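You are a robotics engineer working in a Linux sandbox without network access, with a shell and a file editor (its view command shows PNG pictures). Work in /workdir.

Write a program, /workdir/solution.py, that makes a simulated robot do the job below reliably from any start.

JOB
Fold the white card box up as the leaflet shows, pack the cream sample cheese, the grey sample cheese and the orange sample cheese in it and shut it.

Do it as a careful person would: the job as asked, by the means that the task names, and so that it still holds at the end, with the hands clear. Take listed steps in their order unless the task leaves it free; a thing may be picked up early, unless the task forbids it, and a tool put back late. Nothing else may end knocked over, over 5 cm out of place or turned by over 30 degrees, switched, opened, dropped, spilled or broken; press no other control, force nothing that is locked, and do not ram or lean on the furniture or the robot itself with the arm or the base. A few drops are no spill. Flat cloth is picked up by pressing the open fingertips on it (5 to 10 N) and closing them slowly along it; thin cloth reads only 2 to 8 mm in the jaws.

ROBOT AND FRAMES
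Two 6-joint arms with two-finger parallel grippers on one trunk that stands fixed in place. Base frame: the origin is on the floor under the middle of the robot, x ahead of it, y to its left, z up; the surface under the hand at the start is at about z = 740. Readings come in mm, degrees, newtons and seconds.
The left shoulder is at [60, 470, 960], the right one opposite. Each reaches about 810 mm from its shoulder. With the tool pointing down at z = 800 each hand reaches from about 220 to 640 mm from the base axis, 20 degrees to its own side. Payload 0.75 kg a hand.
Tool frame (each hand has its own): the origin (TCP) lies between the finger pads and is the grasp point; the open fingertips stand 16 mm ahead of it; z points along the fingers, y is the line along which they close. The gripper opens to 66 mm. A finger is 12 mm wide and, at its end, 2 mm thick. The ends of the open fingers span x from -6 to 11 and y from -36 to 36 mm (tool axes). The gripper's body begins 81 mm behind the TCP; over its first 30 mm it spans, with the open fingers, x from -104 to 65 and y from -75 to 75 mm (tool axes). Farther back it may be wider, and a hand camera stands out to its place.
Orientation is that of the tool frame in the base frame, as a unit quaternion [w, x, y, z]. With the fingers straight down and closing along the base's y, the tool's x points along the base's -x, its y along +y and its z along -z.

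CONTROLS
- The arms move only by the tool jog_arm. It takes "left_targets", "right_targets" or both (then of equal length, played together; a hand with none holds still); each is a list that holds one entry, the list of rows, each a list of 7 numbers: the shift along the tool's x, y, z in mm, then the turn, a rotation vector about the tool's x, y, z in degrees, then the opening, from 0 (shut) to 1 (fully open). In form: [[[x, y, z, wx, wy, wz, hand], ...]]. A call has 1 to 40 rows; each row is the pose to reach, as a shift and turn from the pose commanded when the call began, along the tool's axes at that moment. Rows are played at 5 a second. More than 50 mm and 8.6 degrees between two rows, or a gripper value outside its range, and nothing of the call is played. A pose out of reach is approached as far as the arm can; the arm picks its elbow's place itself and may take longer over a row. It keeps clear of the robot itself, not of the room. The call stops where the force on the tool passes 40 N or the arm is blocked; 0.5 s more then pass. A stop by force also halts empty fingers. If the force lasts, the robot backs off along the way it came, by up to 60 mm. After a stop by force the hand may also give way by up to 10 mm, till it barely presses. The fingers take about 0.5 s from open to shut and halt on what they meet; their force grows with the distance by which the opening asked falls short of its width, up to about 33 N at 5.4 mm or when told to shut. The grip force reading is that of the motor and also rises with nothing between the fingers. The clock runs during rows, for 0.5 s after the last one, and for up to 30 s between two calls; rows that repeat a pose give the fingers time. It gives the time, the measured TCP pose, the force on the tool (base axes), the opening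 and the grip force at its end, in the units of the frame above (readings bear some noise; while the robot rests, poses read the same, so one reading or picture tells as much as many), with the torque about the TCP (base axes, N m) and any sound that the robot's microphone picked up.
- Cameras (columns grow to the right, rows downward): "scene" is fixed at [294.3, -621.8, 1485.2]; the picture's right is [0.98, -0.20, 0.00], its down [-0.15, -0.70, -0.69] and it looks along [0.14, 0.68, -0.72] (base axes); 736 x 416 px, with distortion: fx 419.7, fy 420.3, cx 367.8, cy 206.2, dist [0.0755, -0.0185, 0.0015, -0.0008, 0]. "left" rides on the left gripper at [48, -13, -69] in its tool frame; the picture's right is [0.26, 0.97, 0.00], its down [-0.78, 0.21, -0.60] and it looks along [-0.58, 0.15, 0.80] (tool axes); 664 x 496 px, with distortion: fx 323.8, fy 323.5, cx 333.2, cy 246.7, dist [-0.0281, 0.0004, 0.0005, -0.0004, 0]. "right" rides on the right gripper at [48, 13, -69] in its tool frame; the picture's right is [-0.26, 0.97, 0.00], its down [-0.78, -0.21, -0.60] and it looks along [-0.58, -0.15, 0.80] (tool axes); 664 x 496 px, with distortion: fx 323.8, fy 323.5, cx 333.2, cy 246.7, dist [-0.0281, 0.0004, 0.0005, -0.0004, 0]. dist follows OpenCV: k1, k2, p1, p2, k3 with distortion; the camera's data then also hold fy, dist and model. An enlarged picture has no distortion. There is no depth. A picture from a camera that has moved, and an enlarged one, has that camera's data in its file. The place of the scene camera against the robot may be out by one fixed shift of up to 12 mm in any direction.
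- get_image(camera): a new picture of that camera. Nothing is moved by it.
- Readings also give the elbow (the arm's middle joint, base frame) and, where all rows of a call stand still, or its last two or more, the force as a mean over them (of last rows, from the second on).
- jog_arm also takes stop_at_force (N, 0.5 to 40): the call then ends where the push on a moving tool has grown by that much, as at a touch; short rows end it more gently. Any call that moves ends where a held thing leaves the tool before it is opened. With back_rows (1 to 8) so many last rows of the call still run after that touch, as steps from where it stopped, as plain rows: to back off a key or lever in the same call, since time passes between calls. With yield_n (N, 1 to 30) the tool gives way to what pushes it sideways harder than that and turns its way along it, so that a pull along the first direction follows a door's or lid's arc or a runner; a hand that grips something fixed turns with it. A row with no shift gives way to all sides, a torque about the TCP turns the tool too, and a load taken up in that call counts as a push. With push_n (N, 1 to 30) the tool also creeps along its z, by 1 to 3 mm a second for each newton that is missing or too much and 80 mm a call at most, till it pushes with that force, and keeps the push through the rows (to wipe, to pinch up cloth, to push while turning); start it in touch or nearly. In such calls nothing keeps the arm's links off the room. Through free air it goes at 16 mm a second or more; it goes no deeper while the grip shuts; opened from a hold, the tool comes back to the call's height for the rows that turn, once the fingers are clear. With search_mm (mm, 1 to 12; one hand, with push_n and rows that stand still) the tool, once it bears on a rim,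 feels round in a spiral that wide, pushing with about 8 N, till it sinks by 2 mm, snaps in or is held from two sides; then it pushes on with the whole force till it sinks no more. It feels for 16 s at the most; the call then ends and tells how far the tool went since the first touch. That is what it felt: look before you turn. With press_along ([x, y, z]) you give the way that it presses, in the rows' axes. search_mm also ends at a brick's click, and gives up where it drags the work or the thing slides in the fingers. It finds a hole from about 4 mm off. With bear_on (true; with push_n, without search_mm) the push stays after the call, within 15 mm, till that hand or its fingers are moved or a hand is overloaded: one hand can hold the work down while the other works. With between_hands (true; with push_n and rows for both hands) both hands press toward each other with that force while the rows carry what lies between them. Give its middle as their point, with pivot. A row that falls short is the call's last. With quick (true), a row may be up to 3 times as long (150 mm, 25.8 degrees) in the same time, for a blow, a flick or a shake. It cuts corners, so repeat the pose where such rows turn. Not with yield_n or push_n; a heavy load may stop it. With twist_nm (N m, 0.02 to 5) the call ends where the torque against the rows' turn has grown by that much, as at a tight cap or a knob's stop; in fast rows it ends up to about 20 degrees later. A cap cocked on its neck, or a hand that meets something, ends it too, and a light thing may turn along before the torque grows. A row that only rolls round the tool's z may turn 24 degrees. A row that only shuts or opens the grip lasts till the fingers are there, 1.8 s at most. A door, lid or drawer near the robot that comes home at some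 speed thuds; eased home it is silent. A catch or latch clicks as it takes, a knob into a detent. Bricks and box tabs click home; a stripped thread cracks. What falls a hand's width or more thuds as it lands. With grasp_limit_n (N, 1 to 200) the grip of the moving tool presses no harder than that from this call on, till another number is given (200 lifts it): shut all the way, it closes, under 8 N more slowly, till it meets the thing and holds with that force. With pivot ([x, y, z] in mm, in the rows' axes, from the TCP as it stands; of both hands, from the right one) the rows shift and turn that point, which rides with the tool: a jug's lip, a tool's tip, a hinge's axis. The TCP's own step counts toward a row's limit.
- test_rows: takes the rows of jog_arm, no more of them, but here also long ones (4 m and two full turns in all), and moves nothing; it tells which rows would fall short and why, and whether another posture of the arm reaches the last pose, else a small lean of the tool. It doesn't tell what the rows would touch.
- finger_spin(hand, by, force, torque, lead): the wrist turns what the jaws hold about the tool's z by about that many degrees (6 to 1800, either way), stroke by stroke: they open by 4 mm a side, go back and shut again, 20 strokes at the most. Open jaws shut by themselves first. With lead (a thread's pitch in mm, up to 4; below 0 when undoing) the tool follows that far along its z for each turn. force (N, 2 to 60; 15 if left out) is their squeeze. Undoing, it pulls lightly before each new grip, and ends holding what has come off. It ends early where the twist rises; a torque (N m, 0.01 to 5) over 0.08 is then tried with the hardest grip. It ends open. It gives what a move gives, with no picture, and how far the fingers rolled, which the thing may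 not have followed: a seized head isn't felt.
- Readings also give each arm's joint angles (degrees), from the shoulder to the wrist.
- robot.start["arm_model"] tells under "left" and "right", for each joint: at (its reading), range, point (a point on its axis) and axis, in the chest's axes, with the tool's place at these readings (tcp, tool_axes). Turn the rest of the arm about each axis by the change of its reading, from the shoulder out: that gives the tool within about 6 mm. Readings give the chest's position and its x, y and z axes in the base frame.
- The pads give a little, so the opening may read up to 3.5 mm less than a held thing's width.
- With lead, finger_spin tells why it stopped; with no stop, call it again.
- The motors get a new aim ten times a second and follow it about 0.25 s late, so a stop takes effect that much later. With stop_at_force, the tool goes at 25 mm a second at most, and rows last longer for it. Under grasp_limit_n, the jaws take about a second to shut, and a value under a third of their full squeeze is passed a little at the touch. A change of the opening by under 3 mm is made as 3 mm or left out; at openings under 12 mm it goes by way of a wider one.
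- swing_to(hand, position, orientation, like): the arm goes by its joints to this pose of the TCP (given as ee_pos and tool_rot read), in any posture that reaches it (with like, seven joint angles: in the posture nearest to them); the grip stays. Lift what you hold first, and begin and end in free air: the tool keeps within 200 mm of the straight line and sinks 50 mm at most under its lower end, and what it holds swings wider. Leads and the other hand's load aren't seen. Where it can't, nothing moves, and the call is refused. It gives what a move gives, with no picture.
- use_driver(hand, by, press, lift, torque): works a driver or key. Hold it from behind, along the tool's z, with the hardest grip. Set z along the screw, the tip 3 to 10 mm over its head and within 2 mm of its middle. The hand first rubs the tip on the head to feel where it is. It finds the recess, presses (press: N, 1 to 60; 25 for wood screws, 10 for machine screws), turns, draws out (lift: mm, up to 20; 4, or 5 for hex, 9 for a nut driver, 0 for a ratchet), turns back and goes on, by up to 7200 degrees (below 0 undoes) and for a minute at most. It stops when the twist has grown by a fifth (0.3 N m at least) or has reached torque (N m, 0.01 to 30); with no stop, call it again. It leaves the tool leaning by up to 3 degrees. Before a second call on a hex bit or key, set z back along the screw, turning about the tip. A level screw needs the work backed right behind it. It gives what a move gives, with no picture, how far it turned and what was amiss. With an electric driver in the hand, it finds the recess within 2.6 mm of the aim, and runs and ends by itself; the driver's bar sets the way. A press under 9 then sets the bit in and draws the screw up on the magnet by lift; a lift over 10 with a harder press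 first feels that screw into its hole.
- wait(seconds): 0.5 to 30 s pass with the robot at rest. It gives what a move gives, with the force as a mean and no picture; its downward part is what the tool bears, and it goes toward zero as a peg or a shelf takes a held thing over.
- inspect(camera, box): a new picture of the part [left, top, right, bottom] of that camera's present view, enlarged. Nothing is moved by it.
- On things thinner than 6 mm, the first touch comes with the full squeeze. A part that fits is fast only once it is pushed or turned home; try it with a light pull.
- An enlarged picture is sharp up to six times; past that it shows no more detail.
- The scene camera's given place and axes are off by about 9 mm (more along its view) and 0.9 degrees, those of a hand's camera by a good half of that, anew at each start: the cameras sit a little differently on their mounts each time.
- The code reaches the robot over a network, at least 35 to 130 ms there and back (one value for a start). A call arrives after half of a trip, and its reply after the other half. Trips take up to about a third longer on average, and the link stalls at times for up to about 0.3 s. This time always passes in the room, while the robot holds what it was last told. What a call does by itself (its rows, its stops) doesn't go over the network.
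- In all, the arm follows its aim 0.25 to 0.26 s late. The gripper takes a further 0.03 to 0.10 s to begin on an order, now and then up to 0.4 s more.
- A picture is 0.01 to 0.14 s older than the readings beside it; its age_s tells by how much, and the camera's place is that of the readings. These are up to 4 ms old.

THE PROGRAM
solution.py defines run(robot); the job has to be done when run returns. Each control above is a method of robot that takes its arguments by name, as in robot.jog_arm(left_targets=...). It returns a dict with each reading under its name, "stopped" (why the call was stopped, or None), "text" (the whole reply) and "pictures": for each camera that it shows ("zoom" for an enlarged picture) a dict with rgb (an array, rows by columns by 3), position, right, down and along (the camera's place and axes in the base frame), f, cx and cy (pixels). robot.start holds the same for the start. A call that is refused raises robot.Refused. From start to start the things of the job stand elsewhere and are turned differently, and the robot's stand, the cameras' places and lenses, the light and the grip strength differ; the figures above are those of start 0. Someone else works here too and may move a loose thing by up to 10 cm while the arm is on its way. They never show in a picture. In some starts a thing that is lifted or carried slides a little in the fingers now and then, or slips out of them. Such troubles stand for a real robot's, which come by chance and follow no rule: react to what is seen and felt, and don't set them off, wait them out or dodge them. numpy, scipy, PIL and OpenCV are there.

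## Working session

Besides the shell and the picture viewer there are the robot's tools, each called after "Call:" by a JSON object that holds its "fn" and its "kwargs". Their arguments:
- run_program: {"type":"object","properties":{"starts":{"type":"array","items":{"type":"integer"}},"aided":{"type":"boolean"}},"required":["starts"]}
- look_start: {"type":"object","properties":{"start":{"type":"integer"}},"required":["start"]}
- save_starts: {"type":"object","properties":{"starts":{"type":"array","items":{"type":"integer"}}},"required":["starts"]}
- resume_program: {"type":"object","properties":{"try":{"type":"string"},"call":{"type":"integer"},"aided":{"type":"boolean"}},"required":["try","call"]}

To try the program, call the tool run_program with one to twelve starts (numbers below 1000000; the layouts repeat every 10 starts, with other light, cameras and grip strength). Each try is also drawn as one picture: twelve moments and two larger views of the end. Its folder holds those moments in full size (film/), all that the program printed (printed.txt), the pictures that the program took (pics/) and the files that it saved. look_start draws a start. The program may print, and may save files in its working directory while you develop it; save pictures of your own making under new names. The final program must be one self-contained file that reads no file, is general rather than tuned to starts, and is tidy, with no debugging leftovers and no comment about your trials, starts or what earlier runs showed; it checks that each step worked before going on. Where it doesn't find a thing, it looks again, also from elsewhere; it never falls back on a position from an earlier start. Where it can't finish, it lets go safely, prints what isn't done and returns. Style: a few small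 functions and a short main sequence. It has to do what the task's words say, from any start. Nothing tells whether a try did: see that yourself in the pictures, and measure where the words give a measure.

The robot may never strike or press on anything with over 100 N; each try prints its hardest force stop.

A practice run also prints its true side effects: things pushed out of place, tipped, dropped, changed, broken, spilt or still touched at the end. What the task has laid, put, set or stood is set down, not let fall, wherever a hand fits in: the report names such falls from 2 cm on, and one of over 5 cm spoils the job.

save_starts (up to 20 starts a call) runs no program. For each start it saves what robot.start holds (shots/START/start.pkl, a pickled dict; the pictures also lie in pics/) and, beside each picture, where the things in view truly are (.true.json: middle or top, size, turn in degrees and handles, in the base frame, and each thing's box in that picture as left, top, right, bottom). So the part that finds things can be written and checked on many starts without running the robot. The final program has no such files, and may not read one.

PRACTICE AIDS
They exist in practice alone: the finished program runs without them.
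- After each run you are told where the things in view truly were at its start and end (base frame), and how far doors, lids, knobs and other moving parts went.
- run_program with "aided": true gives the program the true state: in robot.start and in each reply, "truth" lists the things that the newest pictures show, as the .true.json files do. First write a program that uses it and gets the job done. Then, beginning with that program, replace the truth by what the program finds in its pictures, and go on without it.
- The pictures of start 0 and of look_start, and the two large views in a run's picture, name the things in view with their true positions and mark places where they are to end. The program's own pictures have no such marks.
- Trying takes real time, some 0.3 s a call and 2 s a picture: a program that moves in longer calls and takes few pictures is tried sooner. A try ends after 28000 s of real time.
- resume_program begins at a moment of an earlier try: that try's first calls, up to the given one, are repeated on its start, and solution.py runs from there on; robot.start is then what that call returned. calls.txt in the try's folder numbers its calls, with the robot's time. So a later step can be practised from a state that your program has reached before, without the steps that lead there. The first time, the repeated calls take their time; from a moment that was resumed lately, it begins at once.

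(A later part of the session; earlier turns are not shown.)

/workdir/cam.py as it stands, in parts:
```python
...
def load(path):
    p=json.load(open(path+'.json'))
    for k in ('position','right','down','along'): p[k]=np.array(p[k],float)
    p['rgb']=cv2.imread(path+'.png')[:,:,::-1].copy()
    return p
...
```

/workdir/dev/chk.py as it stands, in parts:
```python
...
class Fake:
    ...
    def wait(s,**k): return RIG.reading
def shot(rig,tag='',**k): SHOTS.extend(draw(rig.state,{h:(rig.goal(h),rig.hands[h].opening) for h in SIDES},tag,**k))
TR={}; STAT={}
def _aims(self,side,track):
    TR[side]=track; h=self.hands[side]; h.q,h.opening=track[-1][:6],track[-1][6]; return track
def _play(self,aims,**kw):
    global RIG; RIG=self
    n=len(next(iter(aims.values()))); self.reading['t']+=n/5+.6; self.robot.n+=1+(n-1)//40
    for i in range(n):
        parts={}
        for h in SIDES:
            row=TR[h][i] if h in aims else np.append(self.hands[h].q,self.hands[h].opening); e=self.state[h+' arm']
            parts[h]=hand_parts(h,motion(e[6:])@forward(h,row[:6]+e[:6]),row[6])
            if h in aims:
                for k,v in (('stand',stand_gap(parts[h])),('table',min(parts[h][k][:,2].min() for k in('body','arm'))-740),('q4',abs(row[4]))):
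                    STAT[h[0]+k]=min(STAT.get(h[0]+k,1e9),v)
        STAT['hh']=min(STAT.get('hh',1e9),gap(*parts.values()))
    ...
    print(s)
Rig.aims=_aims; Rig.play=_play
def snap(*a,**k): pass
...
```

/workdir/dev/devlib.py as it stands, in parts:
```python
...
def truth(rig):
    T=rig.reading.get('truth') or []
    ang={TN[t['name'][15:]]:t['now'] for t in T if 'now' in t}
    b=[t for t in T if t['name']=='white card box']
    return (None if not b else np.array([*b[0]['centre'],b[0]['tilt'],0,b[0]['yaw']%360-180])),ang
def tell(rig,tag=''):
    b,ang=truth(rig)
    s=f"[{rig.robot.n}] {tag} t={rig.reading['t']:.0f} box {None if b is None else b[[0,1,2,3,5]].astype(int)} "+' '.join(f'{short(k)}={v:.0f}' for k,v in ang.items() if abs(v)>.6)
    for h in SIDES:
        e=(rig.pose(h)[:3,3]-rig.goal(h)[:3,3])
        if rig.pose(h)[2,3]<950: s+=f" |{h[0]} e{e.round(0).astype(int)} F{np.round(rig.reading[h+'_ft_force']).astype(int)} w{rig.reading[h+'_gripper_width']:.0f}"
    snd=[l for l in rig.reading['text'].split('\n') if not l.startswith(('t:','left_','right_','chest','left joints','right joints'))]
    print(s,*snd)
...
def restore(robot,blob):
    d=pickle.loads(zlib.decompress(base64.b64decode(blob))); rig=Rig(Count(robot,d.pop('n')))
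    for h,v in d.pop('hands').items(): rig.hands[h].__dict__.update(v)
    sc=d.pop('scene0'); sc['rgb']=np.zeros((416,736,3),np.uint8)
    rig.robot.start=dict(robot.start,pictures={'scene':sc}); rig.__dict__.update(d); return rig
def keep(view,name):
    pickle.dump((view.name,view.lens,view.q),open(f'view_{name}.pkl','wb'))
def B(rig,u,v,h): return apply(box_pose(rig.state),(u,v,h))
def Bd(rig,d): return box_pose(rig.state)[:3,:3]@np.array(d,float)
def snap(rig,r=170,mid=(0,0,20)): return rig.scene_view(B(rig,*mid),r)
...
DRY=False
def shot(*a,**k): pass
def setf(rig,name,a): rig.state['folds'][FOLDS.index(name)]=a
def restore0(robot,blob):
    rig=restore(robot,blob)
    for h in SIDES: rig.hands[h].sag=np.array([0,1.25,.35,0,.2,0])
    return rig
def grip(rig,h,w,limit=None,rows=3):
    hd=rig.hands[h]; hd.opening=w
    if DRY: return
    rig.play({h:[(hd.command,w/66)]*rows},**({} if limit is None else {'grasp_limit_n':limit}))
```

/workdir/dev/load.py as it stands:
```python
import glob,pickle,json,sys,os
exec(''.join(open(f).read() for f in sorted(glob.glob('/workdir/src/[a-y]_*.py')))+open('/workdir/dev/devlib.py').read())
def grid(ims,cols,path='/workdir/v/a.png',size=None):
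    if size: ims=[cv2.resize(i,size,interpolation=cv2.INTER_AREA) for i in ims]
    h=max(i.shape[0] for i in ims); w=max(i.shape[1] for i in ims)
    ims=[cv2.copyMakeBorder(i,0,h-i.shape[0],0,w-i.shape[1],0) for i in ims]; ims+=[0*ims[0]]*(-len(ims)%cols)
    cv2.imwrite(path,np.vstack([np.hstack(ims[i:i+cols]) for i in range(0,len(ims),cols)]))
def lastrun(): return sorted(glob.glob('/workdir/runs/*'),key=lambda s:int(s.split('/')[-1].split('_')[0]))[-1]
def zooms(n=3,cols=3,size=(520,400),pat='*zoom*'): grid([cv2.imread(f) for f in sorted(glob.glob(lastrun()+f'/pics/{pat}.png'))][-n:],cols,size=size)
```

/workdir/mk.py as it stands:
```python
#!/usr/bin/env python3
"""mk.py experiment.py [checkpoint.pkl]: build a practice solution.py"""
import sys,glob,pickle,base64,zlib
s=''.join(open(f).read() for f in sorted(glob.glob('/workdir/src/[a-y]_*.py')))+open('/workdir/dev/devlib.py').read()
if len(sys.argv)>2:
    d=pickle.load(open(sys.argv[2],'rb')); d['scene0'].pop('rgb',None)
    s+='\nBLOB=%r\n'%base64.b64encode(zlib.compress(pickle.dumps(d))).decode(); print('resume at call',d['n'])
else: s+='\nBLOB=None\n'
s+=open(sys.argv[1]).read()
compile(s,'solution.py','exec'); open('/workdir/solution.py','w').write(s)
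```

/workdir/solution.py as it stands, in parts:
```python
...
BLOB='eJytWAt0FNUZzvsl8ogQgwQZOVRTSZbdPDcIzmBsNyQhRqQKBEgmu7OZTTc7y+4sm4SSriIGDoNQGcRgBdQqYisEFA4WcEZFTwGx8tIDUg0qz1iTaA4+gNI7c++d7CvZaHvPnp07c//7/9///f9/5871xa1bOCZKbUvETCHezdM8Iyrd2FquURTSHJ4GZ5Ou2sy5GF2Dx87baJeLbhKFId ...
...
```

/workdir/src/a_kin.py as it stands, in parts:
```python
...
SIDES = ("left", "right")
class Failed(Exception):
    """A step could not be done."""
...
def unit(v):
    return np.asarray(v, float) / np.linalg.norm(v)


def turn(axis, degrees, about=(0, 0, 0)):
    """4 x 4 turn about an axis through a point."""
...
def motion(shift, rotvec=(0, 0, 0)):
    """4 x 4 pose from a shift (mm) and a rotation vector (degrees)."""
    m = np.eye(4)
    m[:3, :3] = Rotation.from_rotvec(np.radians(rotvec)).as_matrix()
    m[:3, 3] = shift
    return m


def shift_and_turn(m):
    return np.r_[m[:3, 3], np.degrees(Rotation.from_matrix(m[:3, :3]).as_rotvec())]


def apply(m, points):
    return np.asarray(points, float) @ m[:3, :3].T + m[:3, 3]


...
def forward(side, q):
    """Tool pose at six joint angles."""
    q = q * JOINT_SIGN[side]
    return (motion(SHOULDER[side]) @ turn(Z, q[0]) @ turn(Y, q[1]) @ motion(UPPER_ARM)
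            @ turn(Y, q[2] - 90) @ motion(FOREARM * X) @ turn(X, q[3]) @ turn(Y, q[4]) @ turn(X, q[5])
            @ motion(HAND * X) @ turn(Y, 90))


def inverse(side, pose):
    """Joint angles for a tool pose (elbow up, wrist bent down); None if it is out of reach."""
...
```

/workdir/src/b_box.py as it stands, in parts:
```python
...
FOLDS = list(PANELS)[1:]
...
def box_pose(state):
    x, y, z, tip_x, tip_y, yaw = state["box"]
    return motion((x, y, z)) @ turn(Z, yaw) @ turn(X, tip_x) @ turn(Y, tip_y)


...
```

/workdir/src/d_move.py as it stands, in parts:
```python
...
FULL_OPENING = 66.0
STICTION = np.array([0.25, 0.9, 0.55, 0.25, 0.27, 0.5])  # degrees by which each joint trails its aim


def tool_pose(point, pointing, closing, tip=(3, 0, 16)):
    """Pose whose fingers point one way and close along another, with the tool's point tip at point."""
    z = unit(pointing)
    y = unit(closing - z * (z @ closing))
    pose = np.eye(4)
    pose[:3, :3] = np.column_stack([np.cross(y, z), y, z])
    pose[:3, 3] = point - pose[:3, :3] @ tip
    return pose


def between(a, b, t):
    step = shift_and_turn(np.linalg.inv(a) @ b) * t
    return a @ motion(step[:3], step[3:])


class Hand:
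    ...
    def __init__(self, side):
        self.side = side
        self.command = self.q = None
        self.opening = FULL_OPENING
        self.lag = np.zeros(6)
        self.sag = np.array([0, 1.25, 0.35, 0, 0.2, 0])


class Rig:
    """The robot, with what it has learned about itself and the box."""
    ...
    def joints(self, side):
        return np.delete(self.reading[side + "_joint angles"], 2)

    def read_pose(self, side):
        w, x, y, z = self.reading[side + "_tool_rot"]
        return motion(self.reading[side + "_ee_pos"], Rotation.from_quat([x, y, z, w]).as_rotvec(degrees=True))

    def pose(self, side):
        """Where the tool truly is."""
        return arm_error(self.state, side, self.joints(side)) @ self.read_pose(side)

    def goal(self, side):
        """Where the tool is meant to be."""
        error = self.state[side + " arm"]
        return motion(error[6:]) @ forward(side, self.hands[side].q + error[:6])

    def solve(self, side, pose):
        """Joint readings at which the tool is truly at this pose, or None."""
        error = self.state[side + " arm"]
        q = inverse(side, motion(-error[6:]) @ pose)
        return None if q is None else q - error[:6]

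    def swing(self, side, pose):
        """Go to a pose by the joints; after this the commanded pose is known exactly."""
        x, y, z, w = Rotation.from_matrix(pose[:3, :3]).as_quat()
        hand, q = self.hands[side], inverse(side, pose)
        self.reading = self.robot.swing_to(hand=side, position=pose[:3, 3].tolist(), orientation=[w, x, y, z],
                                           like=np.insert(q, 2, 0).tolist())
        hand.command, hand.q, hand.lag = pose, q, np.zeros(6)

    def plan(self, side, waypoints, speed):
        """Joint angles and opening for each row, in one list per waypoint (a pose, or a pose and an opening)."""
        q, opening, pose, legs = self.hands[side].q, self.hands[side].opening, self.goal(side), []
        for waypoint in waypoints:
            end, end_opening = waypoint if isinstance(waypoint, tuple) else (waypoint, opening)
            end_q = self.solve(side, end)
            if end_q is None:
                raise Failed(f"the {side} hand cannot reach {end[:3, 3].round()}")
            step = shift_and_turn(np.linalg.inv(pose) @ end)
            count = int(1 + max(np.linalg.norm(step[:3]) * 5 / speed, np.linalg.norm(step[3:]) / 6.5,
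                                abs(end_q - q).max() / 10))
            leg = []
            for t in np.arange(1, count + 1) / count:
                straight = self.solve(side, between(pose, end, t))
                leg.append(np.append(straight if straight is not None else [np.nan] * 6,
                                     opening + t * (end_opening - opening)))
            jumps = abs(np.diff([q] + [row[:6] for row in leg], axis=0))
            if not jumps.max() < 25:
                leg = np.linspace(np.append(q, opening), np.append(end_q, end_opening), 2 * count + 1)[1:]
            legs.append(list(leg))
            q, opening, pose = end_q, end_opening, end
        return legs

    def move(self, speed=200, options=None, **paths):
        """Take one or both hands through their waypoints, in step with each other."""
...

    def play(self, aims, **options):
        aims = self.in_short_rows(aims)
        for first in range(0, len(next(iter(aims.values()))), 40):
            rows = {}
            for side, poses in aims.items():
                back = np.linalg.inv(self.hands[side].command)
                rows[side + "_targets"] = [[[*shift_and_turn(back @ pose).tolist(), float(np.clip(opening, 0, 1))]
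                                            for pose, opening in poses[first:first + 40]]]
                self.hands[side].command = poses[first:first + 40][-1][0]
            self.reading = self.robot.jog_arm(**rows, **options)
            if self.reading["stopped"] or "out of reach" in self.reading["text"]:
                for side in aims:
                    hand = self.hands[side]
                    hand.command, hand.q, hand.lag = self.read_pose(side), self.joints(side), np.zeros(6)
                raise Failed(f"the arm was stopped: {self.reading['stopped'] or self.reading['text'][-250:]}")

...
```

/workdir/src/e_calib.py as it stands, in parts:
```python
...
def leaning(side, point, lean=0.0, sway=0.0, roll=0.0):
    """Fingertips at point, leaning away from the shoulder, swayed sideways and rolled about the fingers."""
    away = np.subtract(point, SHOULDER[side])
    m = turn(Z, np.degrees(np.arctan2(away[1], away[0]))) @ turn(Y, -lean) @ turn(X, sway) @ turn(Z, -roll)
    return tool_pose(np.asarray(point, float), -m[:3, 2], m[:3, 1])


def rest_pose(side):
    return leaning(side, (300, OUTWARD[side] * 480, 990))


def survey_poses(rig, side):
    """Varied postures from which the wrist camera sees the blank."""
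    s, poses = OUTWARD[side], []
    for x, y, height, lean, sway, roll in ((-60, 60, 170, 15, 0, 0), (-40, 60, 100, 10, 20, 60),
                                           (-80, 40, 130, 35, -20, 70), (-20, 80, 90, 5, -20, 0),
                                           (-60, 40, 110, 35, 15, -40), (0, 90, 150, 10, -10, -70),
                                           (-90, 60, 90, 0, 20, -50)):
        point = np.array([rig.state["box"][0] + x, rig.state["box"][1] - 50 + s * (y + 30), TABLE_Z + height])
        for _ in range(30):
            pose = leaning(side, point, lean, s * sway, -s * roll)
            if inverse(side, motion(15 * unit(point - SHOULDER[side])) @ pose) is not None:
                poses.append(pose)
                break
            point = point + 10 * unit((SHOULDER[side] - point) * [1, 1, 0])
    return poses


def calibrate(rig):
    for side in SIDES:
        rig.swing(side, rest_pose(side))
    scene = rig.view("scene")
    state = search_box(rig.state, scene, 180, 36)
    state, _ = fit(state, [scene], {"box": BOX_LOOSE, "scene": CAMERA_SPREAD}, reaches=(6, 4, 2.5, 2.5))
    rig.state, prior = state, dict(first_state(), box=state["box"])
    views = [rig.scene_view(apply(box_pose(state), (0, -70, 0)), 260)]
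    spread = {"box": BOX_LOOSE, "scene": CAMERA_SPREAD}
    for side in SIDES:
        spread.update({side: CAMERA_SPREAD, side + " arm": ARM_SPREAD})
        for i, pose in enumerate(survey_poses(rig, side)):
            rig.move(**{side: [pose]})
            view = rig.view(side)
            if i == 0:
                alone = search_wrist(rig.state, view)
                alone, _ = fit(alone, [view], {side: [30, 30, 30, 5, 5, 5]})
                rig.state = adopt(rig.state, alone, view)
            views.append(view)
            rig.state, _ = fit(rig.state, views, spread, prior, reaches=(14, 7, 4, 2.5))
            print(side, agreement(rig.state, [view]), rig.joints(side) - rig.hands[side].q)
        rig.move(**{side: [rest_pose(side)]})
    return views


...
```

View /workdir/v/a.png

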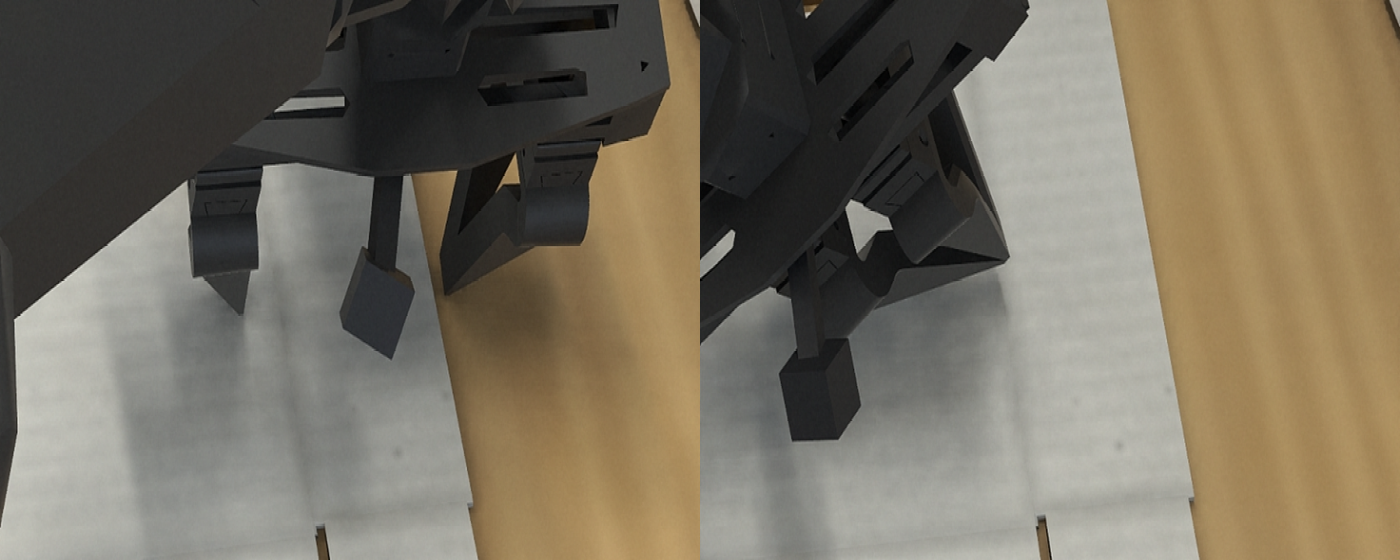

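```bash
cd /workdir; cat >> dev/devlib.py <<'EOF'
def ang(rig,name): return rig.state['folds'][FOLDS.index(name)] if DRY else truth(rig)[1].get(name,np.nan)
def tipat(rig,h,tip): return apply(np.linalg.inv(box_pose(rig.state)),apply(rig.pose(h),tip)).round(1) if not DRY else 0
EOF
cat > dev/e7.py <<'EOF'
def run(robot):
    rig=restore0(robot,BLOB); S=('side',1)
    def hold(z): return (tool_pose(B(rig,15,20,z),Bd(rig,(.2,-.62,-.76)),Bd(rig,(1,0,.26)),tip=(8,0,16)),0)
    def push(a,r,below=0):
        a=np.radians(a); p=B(rig,76.5+r*np.cos(a)+below*np.sin(a),-50,r*np.sin(a)-below*np.cos(a))
        return tool_pose(p,Bd(rig,(-.2,.3,-.93)),Bd(rig,(-1,0,.2)),tip=(8,-33.3,16))
    up=lambda p,z: motion((0,0,z))@p
    rig.move(right=[up(push(0,56),60),up(push(0,56),12)],left=[hold(90),hold(15)])
    rig.move(speed=40,left=[hold(-9)],right=[push(0,56,3)]); tell(rig,'hold'); shot(rig); print(tipat(rig,'right',(8,-33.3,16)))
    rig.move(speed=40,right=[push(0,40,3)]); tell(rig,'in'); print(tipat(rig,'right',(8,-33.3,16)))
    for a in (10,20,35):
        rig.move(speed=40,right=[push(a,40)]); tell(rig,f'lift {a}'); print(tipat(rig,'right',(8,-33.3,16)))
    snap(rig,80,(100,-20,10))
    rig.move(speed=60,right=[push(35,62)]); tell(rig,'off')
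    if ang(rig,S)<8 and not DRY: return
    for top in (60,90,120,150):
        a0=ang(rig,S) if not DRY else top-45
        rig.move(speed=80,right=[push(a0,60,12)])
        rig.move(speed=60,right=[push(a,46 if a<50 else 40,8 if a<50 else 3) for a in np.linspace(a0,top,7)]); setf(rig,S,top); tell(rig,f'fold {top}')
        if top==120: shot(rig); snap(rig,80,(70,-20,20))
        rig.move(speed=80,right=[push(a,44,8) for a in np.linspace(top,top-55,5)]); tell(rig,'back')
    for i in range(2):
        rig.reading=rig.robot.wait(seconds=10); tell(rig,'wait')
EOF
dev/chk.py dev/e7.py runs/007_start0/ck_drag.pkl | cut -c1-150; ./mk.py dev/e7.py runs/007_start0/ck_drag.pkl
```

```text
hold         t=76 ltable=20 lq4=21 |l.f+ floor:-1 |l.f- floor:-1 |r.f- s+:6
0
in           t=77  |l.f+ floor:-1 |l.f- floor:-1 |r.f- s+:-1
0
lift 10      t=78  |l.f+ floor:-1 |l.f- floor:-1 |r.f- s+:5
0
lift 20      t=79  |l.f+ floor:-1 |l.f- floor:-1
0
lift 35      t=80  |l.f+ floor:-1 |l.f- floor:-1
0
off          t=81  |l.f+ floor:-1 |l.f- floor:-1
fold 60      t=84  |l.f+ floor:-1 |l.f- floor:-1 |r.f- s+:-1
back         t=86  |l.f+ floor:-1 |l.f- floor:-1
fold 90      t=89  |l.f+ floor:-1 |l.f- floor:-1 |r.f- s+:1
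back         t=91  |l.f+ floor:-1 |l.f- floor:-1
fold 120     t=94  |l.f+ floor:-1 |l.f- floor:-1 |r.f- s+:1
back         t=96  |l.f+ floor:-1 |l.f- floor:-1
fold 150     t=99 hh=17 |l.f+ floor:-1,s+:3 |l.f- floor:-1 |r.f- s+:1
back         t=101 hh=18 |l.f+ floor:-1,s+:3 |l.f- floor:-1
wait         t=101  |l.f+ floor:-1,s+:3 |l.f- floor:-1
wait         t=101  |l.f+ floor:-1,s+:3 |l.f- floor:-1
resume at call 43
```

Call:
{"fn": "resume_program", "kwargs": {"try": "007_start0", "call": 43, "aided": true}}

```text
start 0: the program ran to its end; ended at 81 s after 8 calls; force stops 0; side effects: sample pack is still touched; picture: runs/014_start0/film.png
truly, at the start (base frame, mm): white card box middle [449.0, 17.0, 741.0], turned 172.0 degrees; cream sample cheese middle [337.0, 265.0, 759.0], turned 144.0 degrees; white card box inside top [448.0, 15.0, 743.0], turned 172.0 degrees; grey sample cheese middle [674.0, 209.0, 758.0], turned 148.0 degrees; orange sample cheese middle [491.0, 255.0, 757.0], turned -140.0 degrees; white card box right back ear middle [334.0, -74.0, 741.0], turned to 0.0 degrees (shut 90.0, open 0.0); white card box back wall middle [434.0, -89.0, 741.0], turned to -0.0 degrees (shut 90.0, open 0.0); white card box right side middle [348.0, 31.0, 741.0], turned to -0.0 degrees (shut 90.0, open 0.0); white card box right lid wing middle [330.0, -179.0, 741.0], turned to 0.0 degrees (shut 90.0, open 0.0); white card box lid middle [420.0, -189.0, 741.0], turned to 0.0 degrees (shut 90.0, open 0.0); white card box left back ear middle [534.0, -102.0, 741.0], turned to 0.0 degrees (shut 90.0, open 0.0); white card box inner wall middle [471.0, 177.0, 741.0], turned to 0.0 degrees (shut 90.0, open 0.0); white card box right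 front ear middle [363.0, 137.0, 741.0], turned to -0.0 degrees (shut 90.0, open 0.0); white card box left lid wing middle [510.0, -204.0, 741.0], turned to 0.0 degrees (shut 90.0, open 0.0); white card box wall top middle [467.0, 149.0, 741.0], turned to -0.0 degrees (shut 90.0, open 0.0); white card box left side middle [549.0, 3.0, 741.0], turned to -0.0 degrees (shut 90.0, open 0.0)
truly, at the end (base frame, mm): white card box middle [400.0, -32.0, 741.0], turned 172.0 degrees; cream sample cheese middle [337.0, 265.0, 759.0], turned 144.0 degrees; white card box inside top [400.0, -34.0, 743.0], turned 172.0 degrees; grey sample cheese middle [674.0, 209.0, 758.0], turned 148.0 degrees; orange sample cheese middle [491.0, 255.0, 757.0], turned -140.0 degrees; white card box left side middle [500.0, -46.0, 742.0], turned to 0.2 degrees (shut 90.0, open 0.0); white card box front wall middle [415.0, 73.0, 742.0], turned to 0.0 degrees (shut 90.0, open 0.0); white card box left back ear middle [485.0, -151.0, 742.0], turned to 0.3 degrees (shut 90.0, open 0.0); white card box wall top middle [419.0, 101.0, 742.0], turned to 0.0 degrees (shut 90.0, open 0.0); white card box right side middle [300.0, -18.0, 742.0], turned to 0.2 degrees (shut 90.0, open 0.0); white card box left front ear middle [515.0, 60.0, 742.0], turned to 0.1 degrees (shut 90.0, open 0.0); white card box back wall middle [385.0, -137.0, 741.0], turned to 0.0 degrees (shut 90.0, open 0.0); white card box inner wall middle [423.0, 128.0, 742.0], turned to 0.0 degrees (shut 90.0, open 0.0); white card box right front ear middle [315.0, 89.0, 742.0], turned to 0.0 degrees (shut 90.0, open 0.0); white card box right back ear middle [285.0, -122.0, 742.0], turned to 0.3 degrees (shut 90.0, open 0.0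); white card box left lid wing middle [461.0, -253.0, 742.0], turned to 0.1 degrees (shut 90.0, open 0.0)
truly, parts that move: white card box right back ear turns from 90 (shut) to 0 (open) degrees: 0 at the start, 0 to 0.3 on the way, 0.3 at the end; white card box back wall turns from 90 (shut) to 0 (open) degrees: -0 at the start, -0 to -0 on the way, 0 at the end; white card box right side turns from 90 (shut) to 0 (open) degrees: -0 at the start, -0 to 0.2 on the way, 0.2 at the end; white card box right lid wing turns from 90 (shut) to 0 (open) degrees: 0 at the start, 0 to 0.1 on the way, 0.1 at the end; white card box lid turns from 90 (shut) to 0 (open) degrees: 0 at the start, 0 to 0 on the way, -0 at the end; white card box left back ear turns from 90 (shut) to 0 (open) degrees: 0 at the start, 0 to 0.3 on the way, 0.3 at the end; white card box inner wall turns from 90 (shut) to 0 (open) degrees: 0 at the start, 0 to 0 on the way, 0 at the end; white card box right front ear turns from 90 (shut) to 0 (open) degrees: -0 at the start, -0 to -0 on the way, 0 at the end
[45] hold t=76 box [405 -29 741   0  -5]  |l e[ 4 -3 12] F[-7  9 16] w0 |r e[ 0 -1  3] F[ 2  0 11] w65
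[132.6 -50.9   0.4]
[46] in t=77 box [403 -30 741   0  -6]  |l e[ 3 -6 12] F[-5  7 14] w0 |r e[11 -7  3] F[ 5  1 -3] w66
[128.4 -56.5   0.7]
[47] lift 10 t=78 box [401 -31 741   0  -7] s+=3 |l e[ 2 -7 12] F[-6  6 15] w0 |r e[  9 -10  -4] F[19  9 -8] w66
[125.7 -59.5   3.2]
[48] lift 20 t=79 box [400 -32 741   0  -8]  |l e[ 1 -7 12] F[-6  6 13] w0 |r e[  8 -11  -5] F[19 10 -7] w66
[122.5 -61.2   9.3]
[49] lift 35 t=80 box [400 -32 741   0  -8]  |l e[ 1 -7 12] F[-6  6 13] w0 |r e[-1 -2 -2] F[17 11 -6] w66
[108.3 -52.5  20.6]
[51] off t=81 box [400 -32 741   0  -8]  |l e[ 1 -8 12] F[-6  6 14] w0 |r e[ 0 -3 -4] F[-19 -13   1] w66
```

```bash
cd /workdir; cat >> dev/devlib.py <<'EOF'
LOG=[]
_play0=Rig.play
def _logplay(self,aims,**k):
    try: _play0(self,aims,**k)
    finally:
        LOG.append({'cmd':{h:self.hands[h].command for h in SIDES},'q':{h:self.hands[h].q for h in SIDES},'r':{k:v for k,v in self.reading.items() if k!='pictures'}}); pickle.dump(LOG,open('log.pkl','wb'))
Rig.play=_logplay
EOF
cat > dev/e8.py <<'EOF'
def run(robot):
    rig=restore0(robot,BLOB)
    def hold(z,d=(0,0,0)): return (motion(d)@tool_pose(B(rig,0,0,z),Bd(rig,(.1,.15,-.98)),Bd(rig,(-1,0,0)),tip=(8,0,16)),0)
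    rig.move(right=[hold(60),hold(15)]); tell(rig,'above')
    for z in (5,0,-5,-10,-15):
        rig.move(speed=40,right=[hold(z)]); tell(rig,f'z {z}'); print(tipat(rig,'right',(8,0,16)))
    t=np.array([.79,-.61,0])
    for d in (15,30,45,60,75,90,45,0,-45,-90,0):
        rig.move(speed=60,right=[hold(-15,t*d)]); tell(rig,f't {d}'); print(tipat(rig,'right',(8,0,16)))
    for r in ((10,0,0),(-10,0,0),(0,10,0),(0,-10,0),(0,0,15),(0,0,-15)):
        rig.move(speed=60,right=[(hold(-15)[0]@motion((0,0,0),r),0)])
    rig.move(right=[hold(60)])
EOF
./mk.py dev/e8.py runs/007_start0/ck_drag.pkl
```

```text
resume at call 43
```

Call:
{"fn": "resume_program", "kwargs": {"try": "007_start0", "call": 43, "aided": true}}

```text
start 0: the program ran to its end; ended at 100 s after 24 calls; force stops 0; side effects: none; picture: runs/015_start0/film.png
truly, at the start (base frame, mm): white card box middle [449.0, 17.0, 741.0], turned 172.0 degrees; cream sample cheese middle [337.0, 265.0, 759.0], turned 144.0 degrees; white card box inside top [448.0, 15.0, 743.0], turned 172.0 degrees; grey sample cheese middle [674.0, 209.0, 758.0], turned 148.0 degrees; orange sample cheese middle [491.0, 255.0, 757.0], turned -140.0 degrees; white card box right back ear middle [334.0, -74.0, 741.0], turned to 0.0 degrees (shut 90.0, open 0.0); white card box back wall middle [434.0, -89.0, 741.0], turned to -0.0 degrees (shut 90.0, open 0.0); white card box right side middle [348.0, 31.0, 741.0], turned to -0.0 degrees (shut 90.0, open 0.0); white card box right lid wing middle [330.0, -179.0, 741.0], turned to 0.0 degrees (shut 90.0, open 0.0); white card box lid middle [420.0, -189.0, 741.0], turned to 0.0 degrees (shut 90.0, open 0.0); white card box left back ear middle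 [534.0, -102.0, 741.0], turned to 0.0 degrees (shut 90.0, open 0.0); white card box inner wall middle [471.0, 177.0, 741.0], turned to 0.0 degrees (shut 90.0, open 0.0); white card box right front ear middle [363.0, 137.0, 741.0], turned to -0.0 degrees (shut 90.0, open 0.0); white card box left lid wing middle [510.0, -204.0, 741.0], turned to 0.0 degrees (shut 90.0, open 0.0); white card box wall top middle [467.0, 149.0, 741.0], turned to -0.0 degrees (shut 90.0, open 0.0); white card box left side middle [549.0, 3.0, 741.0], turned to -0.0 degrees (shut 90.0, open 0.0)
truly, at the end (base frame, mm): white card box middle [405.0, -9.0, 741.0], turned 179.0 degrees; cream sample cheese middle [337.0, 265.0, 759.0], turned 144.0 degrees; white card box inside top [405.0, -11.0, 743.0], turned 179.0 degrees; grey sample cheese middle [674.0, 209.0, 758.0], turned 148.0 degrees; orange sample cheese middle [491.0, 255.0, 757.0], turned -140.0 degrees; white card box right side middle [304.0, -6.0, 742.0], turned to 0.4 degrees (shut 90.0, open 0.0); white card box back wall middle [403.0, -115.0, 742.0], turned to 0.0 degrees (shut 90.0, open 0.0); white card box left side middle [507.0, -11.0, 742.0], turned to 0.4 degrees (shut 90.0, open 0.0); white card box front wall middle [408.0, 97.0, 742.0], turned to 0.0 degrees (shut 90.0, open 0.0); white card box right back ear middle [302.0, -112.0, 742.0], turned to 0.3 degrees (shut 90.0, open 0.0); white card box wall top middle [409.0, 125.0, 742.0], turned to 0.0 degrees (shut 90.0, open 0.0); white card box left back ear middle [504.0, -117.0, 742.0], turned to 0.3 degrees (shut 90.0, open 0.0); white card box right front ear middle [307.0, 101.0, 742.0], turned to 0.0 degrees (shut 90.0, open 0.0); white card box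 left front ear middle [509.0, 96.0, 742.0], turned to 0.1 degrees (shut 90.0, open 0.0); white card box inner wall middle [409.0, 153.0, 742.0], turned to 0.0 degrees (shut 90.0, open 0.0); white card box lid middle [400.0, -216.0, 742.0], turned to -0.0 degrees (shut 90.0, open 0.0)
truly, parts that move: white card box right back ear turns from 90 (shut) to 0 (open) degrees: 0 at the start, 0 to 0.3 on the way, 0.3 at the end; white card box back wall turns from 90 (shut) to 0 (open) degrees: -0 at the start, -0 to 0.1 on the way, 0 at the end; white card box right side turns from 90 (shut) to 0 (open) degrees: -0 at the start, -0 to 0.4 on the way, 0.4 at the end; white card box right lid wing turns from 90 (shut) to 0 (open) degrees: 0 at the start, 0 to 0.1 on the way, 0.1 at the end; white card box lid turns from 90 (shut) to 0 (open) degrees: 0 at the start, -0.1 to 0 on the way, -0 at the end; white card box left back ear turns from 90 (shut) to 0 (open) degrees: 0 at the start, 0 to 0.3 on the way, 0.3 at the end; white card box inner wall turns from 90 (shut) to 0 (open) degrees: 0 at the start, 0 to 0 on the way, 0 at the end; white card box right front ear turns from 90 (shut) to 0 (open) degrees: -0 at the start, -0 to -0 on the way, 0 at the end
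[44] above t=72 box [400 -23 741   0  -5]  |r e[-2 -1 -4] F[0 1 3] w0
[45] z 5 t=73 box [400 -23 741   0  -5]  |r e[-2  0 -2] F[0 0 5] w0
[-2.  -0.5  2.6]
[46] z 0 t=74 box [400 -23 741   0  -5]  |r e[-2  0  2] F[-3 -4 12] w0
[-1.6  0.   2.4]
[47] z -5 t=75 box [401 -22 741   0  -5]  |r e[-1  1  7] F[ -8 -11  16] w0
[-1.2  0.5  2.3]
[48] z -10 t=76 box [402 -21 741   0  -5]  |r e[ 0  2 12] F[-11 -14  21] w0
[-0.1  2.4  2.3]
[49] z -15 t=76 box [404 -18 741   0  -5]  |r e[ 2  5 17] F[-8 -8 22] w0
[1.9 5.2 2.3]
[50] t 15 t=78 box [406 -16 741   0  -5]  |r e[-8 15 17] F[-2  5 20] w0
[3.5 6.8 2.3]
[51] t 30 t=78 box [406 -16 741   0  -5]  |r e[-19  25  18] F[-12  -4  18] w0
[4.1 7.2 2.6]
[52] t 45 t=80 box [420 -22 741   0  -5]  |r e[-18  27  18] F[-4  3  8] w0
[18.3  1.9  2.5]
[53] t 60 t=80 box [432 -30 741   0  -5]  |r e[-17  29  18] F[-9  0 14] w0
[31.2 -4.9  2.7]
[54] t 75 t=82 box [445 -39 741   0  -6]  |r e[-15  29  18] F[-13  -2  16] w0
[ 45.6 -12.8   2.4]
[55] t 90 t=82 box [457 -48 741   0  -6]  |r e[-15  28  18] F[-14  -5  20] w0
[ 58.5 -21.8   2.4]
[56] t 45 t=84 box [455 -50 741   0  -6]  |r e[18 -1 18] F[10  5  4] w0
[ 56.1 -24.4   2.6]
[57] t 0 t=85 box [423 -26 741   0  -3]  |r e[18 -4 18] F[7 2 8] w0
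[18.6 -2.1  2.8]
[58] t -45 t=87 box [395  -3 741   0  -1]  |r e[21 -5 17] F[ -5 -15  11] w0
[-15.7  21.5   2.1]
[59] t -90 t=88 box [370  23 741   0   1]  |r e[30 -7 17] F[ 2 -9 14] w0
[-44.   45.    2.2]
[60] t 0 t=90 box [399  -3 741   0  -1]  |r e[-9 18 18] F[ 3 14  6] w0
[-9.6 18.1  2.6]
```

```bash
cd /workdir; cat >> src/a_kin.py <<'EOF'


def jacobian(side, q, tip=(0, 0, 0)):
    """Shift (mm) of a point of the tool and turn (radians) per radian of each joint, in base axes."""
    now, columns = forward(side, q), []
    for step in np.eye(6) * 0.01:
        then = forward(side, q + step)
        spin = Rotation.from_matrix(then[:3, :3] @ now[:3, :3].T).as_rotvec()
        columns.append(np.r_[apply(then, tip) - apply(now, tip), spin] / np.radians(0.01))
    return np.array(columns).T
EOF
cat > dev/t9.py <<'EOF'
exec(open('/workdir/dev/load.py').read())
L=pickle.load(open('runs/015_start0/log.pkl','rb')); h='right'; D=[];T=[]
for e in L:
    r=e['r']; q=np.delete(r[h+'_joint angles'],2); qc=inverse(h,e['cmd'][h]); J=jacobian(h,q)
    tau=J.T@np.r_[np.array(r[h+'_ft_force'])/1000,r[h+'_ft_torque']]
    D.append(q-qc);T.append(tau); print((q-qc).round(1),tau.round(2))
D=np.radians(D);T=np.array(T)
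for j in range(6):
    p=np.polyfit(D[:,j],T[:,j],1); print(j,p,np.std(T[:,j]-np.polyval(p,D[:,j])))
EOF
python3 dev/t9.py
```

```text
[-0.1  0.8 -0.2  0.   0.6  0.4] [ 0.08 -1.46 -0.82  0.11 -0.02  0.11]
[-0.1  0.6 -0.1  0.   0.4  0.3] [-0.36 -2.86 -1.47  0.02 -0.02  0.17]
[-0.1  0.1  0.   0.   0.7  0.3] [-0.28 -5.35 -1.44  0.05  0.92  0.15]
[-0.1 -0.5  0.   0.1  1.1  0.3] [-0.15 -5.8   0.51  0.12  2.62  0.18]
[-0.1 -0.9 -0.1 -0.   1.3  0.2] [-0.06 -7.9   0.23  0.09  3.18  0.15]
[-0.1 -1.1 -0.4 -0.   1.4  0.2] [ 0.32 -9.89 -2.38  0.2   1.77  0.24]
[ 1.7 -1.1 -0.5  0.2  0.8  0.7] [  2.13 -11.71  -6.59   0.58  -0.89   0.16]
[ 3.  -1.2 -0.1  0.7  0.5  0.7] [ 3.68 -7.85 -1.5   1.11  1.66  0.2 ]
[ 3.1 -0.7 -0.3  0.6  0.4  0.6] [ 2.71 -4.2  -2.08  0.64 -0.06  0.12]
[ 3.1 -1.   0.1  0.6 -0.3  0.7] [ 3.7  -6.85 -2.25  1.06  0.65  0.08]
[ 3.  -0.9  0.   0.8 -0.4  0.5] [ 4.66 -7.08 -1.29  1.48  1.5   0.21]
[ 3.  -1.1  0.4  0.7 -0.5  0.5] [ 3.84 -9.09 -1.91  1.28  1.5   0.05]
[-1.5  0.9 -0.9 -0.4 -0.1 -0.5] [-2.1  -4.67 -5.11 -0.74 -2.49 -0.14]
[-1.7  0.4 -0.1 -0.7 -0.2 -0.4] [-2.33 -5.58 -4.21 -0.9  -1.35 -0.12]
[-2.1 -0.6  0.9 -0.7 -0.4 -0.6] [-2.46 -3.17  1.91 -0.76  2.57 -0.13]
[-2.9 -0.9  0.3 -0.7 -0.2 -0.7] [-3.7  -6.98 -2.18 -1.24  0.89 -0.14]
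[ 1.8  0.7 -0.5  0.6 -0.2  0.2] [ 2.79 -5.66 -5.96  0.84 -2.6   0.16]
[ 1.   0.7 -0.7  0.9  0.5 -0.7] [ 1.32 -5.24 -5.13 -0.17 -2.05 -0.06]
[ 1.1 -1.   0.2  0.2 -0.8  0.3] [ 1.61 -6.35 -1.43  0.76  1.36  0.16]
[ 0.8 -0.9  0.3  0.5 -1.  -0.5] [ 1.31 -5.44 -0.91  0.39  1.5  -0.01]
[ 1.   0.6 -0.7 -0.1  0.9  0.5] [ 1.05 -5.63 -4.71  0.46 -1.58  0.08]
[ 0.3 -0.9  0.1  0.6 -0.5 -0.7] [ 0.8  -6.54 -1.11  0.17  1.32 -0.1 ]
[ 0.8 -0.7 -0.2  0.3  0.2  0.3] [ 1.08 -6.66 -1.19  0.33  1.32  0.16]
[ 0.1  2.3  0.7 -0.1 -0.1 -0.6] [ 0.14  2.8   0.85 -0.1  -0.45 -0.17]
0 [71.38  0.03] 0.3756111382365963
1 [140.71  -5.14] 1.7458428874366563
2 [220.37  -1.79] 1.3342131589690414
3 [65.97  0.06] 0.39624875007614646
4 [6.97 0.45] 1.5899946004914685
5 [12.92  0.04] 0.06852862364645951
```

```bash
cd /workdir; python3 - <<'EOF'
s=open('src/d_move.py').read()
a=s.index("    def plan(self"); b=s.index("    def play(self")
s=s[:a]+'''    def plan(self, side, aims, speed):
        """Rows of joint angles, opening and joint preload, in one list per aim."""
        row, pose, legs = self.hands[side].row, self.goal(side), []
        for aim in aims:
            q = self.solve(side, aim.pose)
            if q is None:
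                raise Failed(f"the {side} hand cannot reach {aim.pose[:3, 3].round()}")
            torque = jacobian(side, q, aim.tip)[:3].T @ aim.push / 1000
            end = np.r_[q, row[6] if aim.opening is None else aim.opening, np.degrees(torque / STIFFNESS)]
            step = shift_and_turn(np.linalg.inv(pose) @ aim.pose)
            count = int(1 + max(np.linalg.norm(step[:3]) * 5 / speed, np.linalg.norm(step[3:]) / 6.5,
                                abs(q - row[:6]).max() / 10))
            leg = np.linspace(row, end, count + 1)
            for i in range(1, count):
                straight = self.solve(side, between(pose, aim.pose, i / count))
                leg[i, :6] = np.nan if straight is None else straight
            if not abs(np.diff(leg[:, :6], axis=0)).max() < 25:
                leg = np.linspace(row, end, 2 * count + 1)
            legs.append(leg)
            row, pose = end, aim.pose
        return legs

    def move(self, speed=200, options=None, **paths):
        """Take one or both hands through their aims, in step with each other."""
        legs = {side: self.plan(side, path, speed) for side, path in paths.items()}
        tracks = {side: [self.hands[side].row] for side in legs}
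        for i in range(max(map(len, legs.values()))):
            count = max(len(leg[i]) - 1 for leg in legs.values() if i < len(leg))
            for side, track in tracks.items():
                leg = legs[side][i] if i < len(legs[side]) else np.array([track[-1]] * 2)
                at = np.arange(1, count + 1) / count * (len(leg) - 1)
                track += list(np.array([np.interp(at, range(len(leg)), column) for column in leg.T]).T)
        self.play({side: self.commands(side, track[1:]) for side, track in tracks.items()}, **(options or {}))

    def commands(self, side, track):
        """Commanded poses that lead each joint by its friction, sag and preload, so that it follows the track."""
        hand, commands = self.hands[side], []
        for row in track:
            hand.lag = np.clip(hand.lag + (row[:6] - hand.row[:6]) * 2, -STICTION, STICTION)
            hand.row = row
            commands.append((forward(side, row[:6] + row[7:] + hand.lag - SAG), row[6] / FULL_OPENING))
        return commands

'''+s[b:]
s=s.replace('''        self.command = self.q = None
        self.opening = FULL_OPENING
        self.lag = np.zeros(6)
        self.sag = np.array([0, 1.25, 0.35, 0, 0.2, 0])
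''','''        self.command = None
        self.row = np.r_[np.zeros(6), FULL_OPENING, np.zeros(6)]  # joint angles, opening, joint preload
        self.lag = np.zeros(6)

    def restart(self, command, q):
        self.command, self.row, self.lag = command, np.r_[q, self.row[6], np.zeros(6)], np.zeros(6)
''')
s=s.replace("self.hands[side].q + error[:6]","self.hands[side].row[:6] + error[:6]")
s=s.replace("hand.command, hand.q, hand.lag = pose, q, np.zeros(6)","hand.restart(pose, q)")
s=s.replace('''                    hand = self.hands[side]
                    hand.command, hand.q, hand.lag = self.read_pose(side), self.joints(side), np.zeros(6)
''','''                    self.hands[side].restart(self.read_pose(side), self.joints(side))
''')
s=s.replace('''trails its aim
''','''trails its aim
SAG = np.array([0, 1.25, 0.35, 0, 0.2, 0])  # degrees by which each joint hangs below its aim
STIFFNESS = np.array([60, 290, 250, 20, 40, 12])  # N m per radian
''')
s=s.replace('''def tool_pose(point, pointing, closing, tip=(3, 0, 16)):
    """Pose whose fingers point one way and close along another, with the tool's point tip at point."""
    z = unit(pointing)
    y = unit(closing - z * (z @ closing))
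    pose = np.eye(4)
    pose[:3, :3] = np.column_stack([np.cross(y, z), y, z])
    pose[:3, 3] = point - pose[:3, :3] @ tip
    return pose
''','''class Aim:
    """A tool pose given by where a point of the tool goes, with an opening and a force to exert there."""

    def __init__(self, point, pointing, closing, tip=(3, 0, 16), opening=None, push=(0, 0, 0)):
        z = unit(pointing)
        y = unit(closing - z * (z @ closing))
        self.pose = np.eye(4)
        self.pose[:3, :3] = np.column_stack([np.cross(y, z), y, z])
        self.pose[:3, 3] = point - self.pose[:3, :3] @ tip
        self.tip, self.opening, self.push = tip, opening, push
''')
open('src/d_move.py','w').write(s)
s=open('src/e_calib.py').read()
s=s.replace("return tool_pose(np.asarray(point, float), -m[:3, 2], m[:3, 1])","return Aim(np.asarray(point, float), -m[:3, 2], m[:3, 1])")
s=s.replace("SHOULDER[side])) @ pose)","SHOULDER[side])) @ pose.pose)").replace("rig.swing(side, rest_pose(side))","rig.swing(side, rest_pose(side).pose)").replace("rig.hands[side].q)","rig.hands[side].row[:6])")
open('src/e_calib.py','w').write(s)
s=open('dev/devlib.py').read()
s=s.replace("    for h,v in d.pop('hands').items(): rig.hands[h].__dict__.update(v)\n","""    for h,v in d.pop('hands').items():
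        if 'row' not in v: v['row']=np.r_[v['q'],v['opening'],np.zeros(6)]
        rig.hands[h].__dict__.update({k:v[k] for k in('row','command','lag')})
""")
a=s.index("def restore0"); b=s.index("def grip(")
s=s[:a]+s[b:]
s=s.replace("hd.opening=w","hd.row=hd.row.copy(); hd.row[6]=w").replace("self.hands[h].q for","self.hands[h].row for")
s+='''def A(rig,p,pointing,closing,tip=(3,0,16),w=None,push=(0,0,0)): return Aim(B(rig,*p),Bd(rig,pointing),Bd(rig,closing),tip,w,Bd(rig,push))
'''
open('dev/devlib.py','w').write(s)
s=open('dev/chk.py').read()
s=s.replace("rig.hands[h].opening","rig.hands[h].row[6]").replace("h.q,h.opening=track[-1][:6],track[-1][6]","h.row=track[-1]").replace("np.append(self.hands[h].q,self.hands[h].opening)","self.hands[h].row").replace("Rig.aims=_aims","Rig.commands=_aims")
open('dev/chk.py','w').write(s)
EOF
cat > dev/e6.py <<'EOF'
def run(robot):
    rig=restore(robot,BLOB); S=('side',1)
    def brake(u,h,roll,w,H=0,v=-20,lean=12,s=1):
        m=turn(Y,-s*roll)@turn(X,lean)
        return A(rig,(s*u,v,h),-m[:3,2],-m[:3,0],tip=(10,s*(w/2+1),16),push=(0,0,-H))
    def width(roll,d=14):
        r=np.radians(roll); return d*np.cos(r)+np.sqrt(49.5**2-(d*np.sin(r))**2)
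    def tips(tag):
        tell(rig,tag); w=rig.reading['right_gripper_width']; print('   ',tipat(rig,'right',(10,w/2,16)),tipat(rig,'right',(10,-w/2,16)),rig.reading['right_finger_force'])
    rig.move(right=[brake(60,60,0,66),brake(60,12,-2.6,66)])
    rig.move(speed=40,right=[brake(60,1.5,-2.6,66),brake(60,1.5,-2,66,8),brake(60,1.5,-2,66,18)]); tips('down')
    grip(rig,'right',0,5,2); tips('squeeze')
    for roll in (3,10,20,30,45):
        rig.move(speed=40,right=[brake(60,1.5,roll,width(roll),18)]); tips(f'roll {roll}')
        if roll==20: snap(rig,80,(100,-20,10))
    grip(rig,'right',66); tips('open')
    rig.reading=rig.robot.wait(seconds=5); tell(rig,'wait')
EOF
dev/chk.py dev/e6.py runs/007_start0/ck_drag.pkl | cut -c1-150|grep -v '^  '; ./mk.py dev/e6.py runs/007_start0/ck_drag.pkl
```

```text
down         t=73  |r.f+ floor:0 |r.f- s+:-0
squeeze      t=73  |r.f+ s+:-1 |r.f- s+:-1
roll 3       t=74  |r.f+ s+:2 |r.f- s+:2
roll 10      t=75  |r.f+ s+:6 |r.f- s+:6
roll 20      t=76 
roll 30      t=77 
roll 45      t=79 rtable=28
open         t=79  |r.f+ floor:-1
wait         t=79  |r.f+ floor:-1
resume at call 43
```

Call:
{"fn": "resume_program", "kwargs": {"try": "007_start0", "call": 43, "aided": true}}

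```text
start 0: the program ran to its end; ended at 94 s after 11 calls; force stops 0; side effects: sample pack is still touched; picture: runs/016_start0/film.png
truly, at the start (base frame, mm): white card box middle [449.0, 17.0, 741.0], turned 172.0 degrees; cream sample cheese middle [337.0, 265.0, 759.0], turned 144.0 degrees; white card box inside top [448.0, 15.0, 743.0], turned 172.0 degrees; grey sample cheese middle [674.0, 209.0, 758.0], turned 148.0 degrees; orange sample cheese middle [491.0, 255.0, 757.0], turned -140.0 degrees; white card box right back ear middle [334.0, -74.0, 741.0], turned to 0.0 degrees (shut 90.0, open 0.0); white card box back wall middle [434.0, -89.0, 741.0], turned to -0.0 degrees (shut 90.0, open 0.0); white card box right side middle [348.0, 31.0, 741.0], turned to -0.0 degrees (shut 90.0, open 0.0); white card box right lid wing middle [330.0, -179.0, 741.0], turned to 0.0 degrees (shut 90.0, open 0.0); white card box lid middle [420.0, -189.0, 741.0], turned to 0.0 degrees (shut 90.0, open 0.0); white card box left back ear middle [534.0, -102.0, 741.0], turned to 0.0 degrees (shut 90.0, open 0.0); white card box inner wall middle [471.0, 177.0, 741.0], turned to 0.0 degrees (shut 90.0, open 0.0); white card box right front ear middle [363.0, 137.0, 741.0], turned to -0.0 degrees (shut 90.0, open 0.0); white card box left lid wing middle [510.0, -204.0, 741.0], turned to 0.0 degrees (shut 90.0, open 0.0); white card box wall top middle [467.0, 149.0, 741.0], turned to -0.0 degrees (shut 90.0, open 0.0); white card box left side middle [549.0, 3.0, 741.0], turned to -0.0 degrees (shut 90.0, open 0.0)
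truly, at the end (base frame, mm): white card box middle [405.0, -30.0, 741.0], turned 174.0 degrees; cream sample cheese middle [337.0, 265.0, 759.0], turned 144.0 degrees; white card box inside top [404.0, -31.0, 743.0], turned 174.0 degrees; grey sample cheese middle [674.0, 209.0, 758.0], turned 148.0 degrees; orange sample cheese middle [491.0, 255.0, 757.0], turned -140.0 degrees; white card box left side middle [505.0, -40.0, 742.0], turned to 0.6 degrees (shut 90.0, open 0.0); white card box left back ear middle [495.0, -145.0, 742.0], turned to 0.5 degrees (shut 90.0, open 0.0); white card box back wall middle [394.0, -135.0, 741.0], turned to 0.1 degrees (shut 90.0, open 0.0); white card box left front ear middle [516.0, 67.0, 742.0], turned to 0.4 degrees (shut 90.0, open 0.0); white card box front wall middle [415.0, 76.0, 742.0], turned to 0.4 degrees (shut 90.0, open 0.0); white card box wall top middle [418.0, 104.0, 742.0], turned to -0.0 degrees (shut 90.0, open 0.0); white card box right side middle [304.0, -20.0, 742.0], turned to 0.2 degrees (shut 90.0, open 0.0); white card box inner wall middle [421.0, 131.0, 742.0], turned to -0.0 degrees (shut 90.0, open 0.0); white card box right back ear middle [294.0, -125.0, 742.0], turned to 0.4 degrees (shut 90.0, open 0.0); white card box left lid wing middle [474.0, -248.0, 742.0], turned to 0.1 degrees (shut 90.0, open 0.0); white card box lid middle [384.0, -236.0, 742.0], turned to -0.1 degrees (shut 90.0, open 0.0)
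truly, parts that move: white card box right back ear turns from 90 (shut) to 0 (open) degrees: 0 at the start, 0 to 0.4 on the way, 0.4 at the end; white card box back wall turns from 90 (shut) to 0 (open) degrees: -0 at the start, -0 to 0.1 on the way, 0.1 at the end; white card box right side turns from 90 (shut) to 0 (open) degrees: -0 at the start, -0 to 0.2 on the way, 0.2 at the end; white card box right lid wing turns from 90 (shut) to 0 (open) degrees: 0 at the start, 0 to 0.1 on the way, 0.1 at the end; white card box lid turns from 90 (shut) to 0 (open) degrees: 0 at the start, -0.1 to 0 on the way, -0.1 at the end; white card box left back ear turns from 90 (shut) to 0 (open) degrees: 0 at the start, 0 to 0.5 on the way, 0.5 at the end; white card box inner wall turns from 90 (shut) to 0 (open) degrees: 0 at the start, 0 to 0 on the way, -0 at the end; white card box right front ear turns from 90 (shut) to 0 (open) degrees: -0 at the start, -0 to -0 on the way, 0 at the end
[45] down t=74 box [400 -23 741   0  -5]  |r e[0 0 1] F[ 9 10 17] w66
    [ 61.8 -20.4   2.1] [127.8 -19.2   1.3] 0.0
[46] squeeze t=80 box [400 -23 741   0  -5]  |r e[0 1 1] F[-3 -1 18] w64
    [ 62.2 -20.2   2. ] [126.4 -19.    1.4] 7.0
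[47] roll 3 t=81 box [401 -23 741   0  -5]  |r e[-4  1  0] F[ 5  5 12] w51
    [ 63.2 -20.3   2. ] [114.5 -19.4   5.3] 1.3
[48] roll 10 t=82 box [404 -23 741   0  -5]  |r e[-9  1 -2] F[ 6  7 13] w35
    [ 65.8 -20.3   2.3] [100.3 -19.7   8. ] 0.4
[49] roll 20 t=83 box [408 -23 741   0  -5]  |r e[-12   1  -7] F[5 8 9] w18
    [ 69.5 -20.4   2.7] [ 86.1 -20.3   8.3] 0.2
[51] roll 30 t=85 box [414 -26 741   0  -5]  |r e[-12  -2 -15] F[ 8 11  3] w0
    [ 74.4 -23.5   2.5] [ 74.4 -23.5   2.5] 2.4
[52] roll 45 t=86 box [410 -30 741   0  -6]  |r e[-11  -8 -19] F[2 2 4] w0
    [ 70.2 -28.9   2.6] [ 70.2 -28.9   2.6] 1.9
[53] open t=88 box [405 -30 741   0  -6]  |r e[  7 -11   2] F[ 1 -3 18] w64
    [ 65.2 -28.9   2.7] [111.5 -32.9  46.3] 0.1
[54] wait t=94 box [405 -30 741   0  -6]  |r e[  7 -11   2] F[ 4  0 16] w64
```

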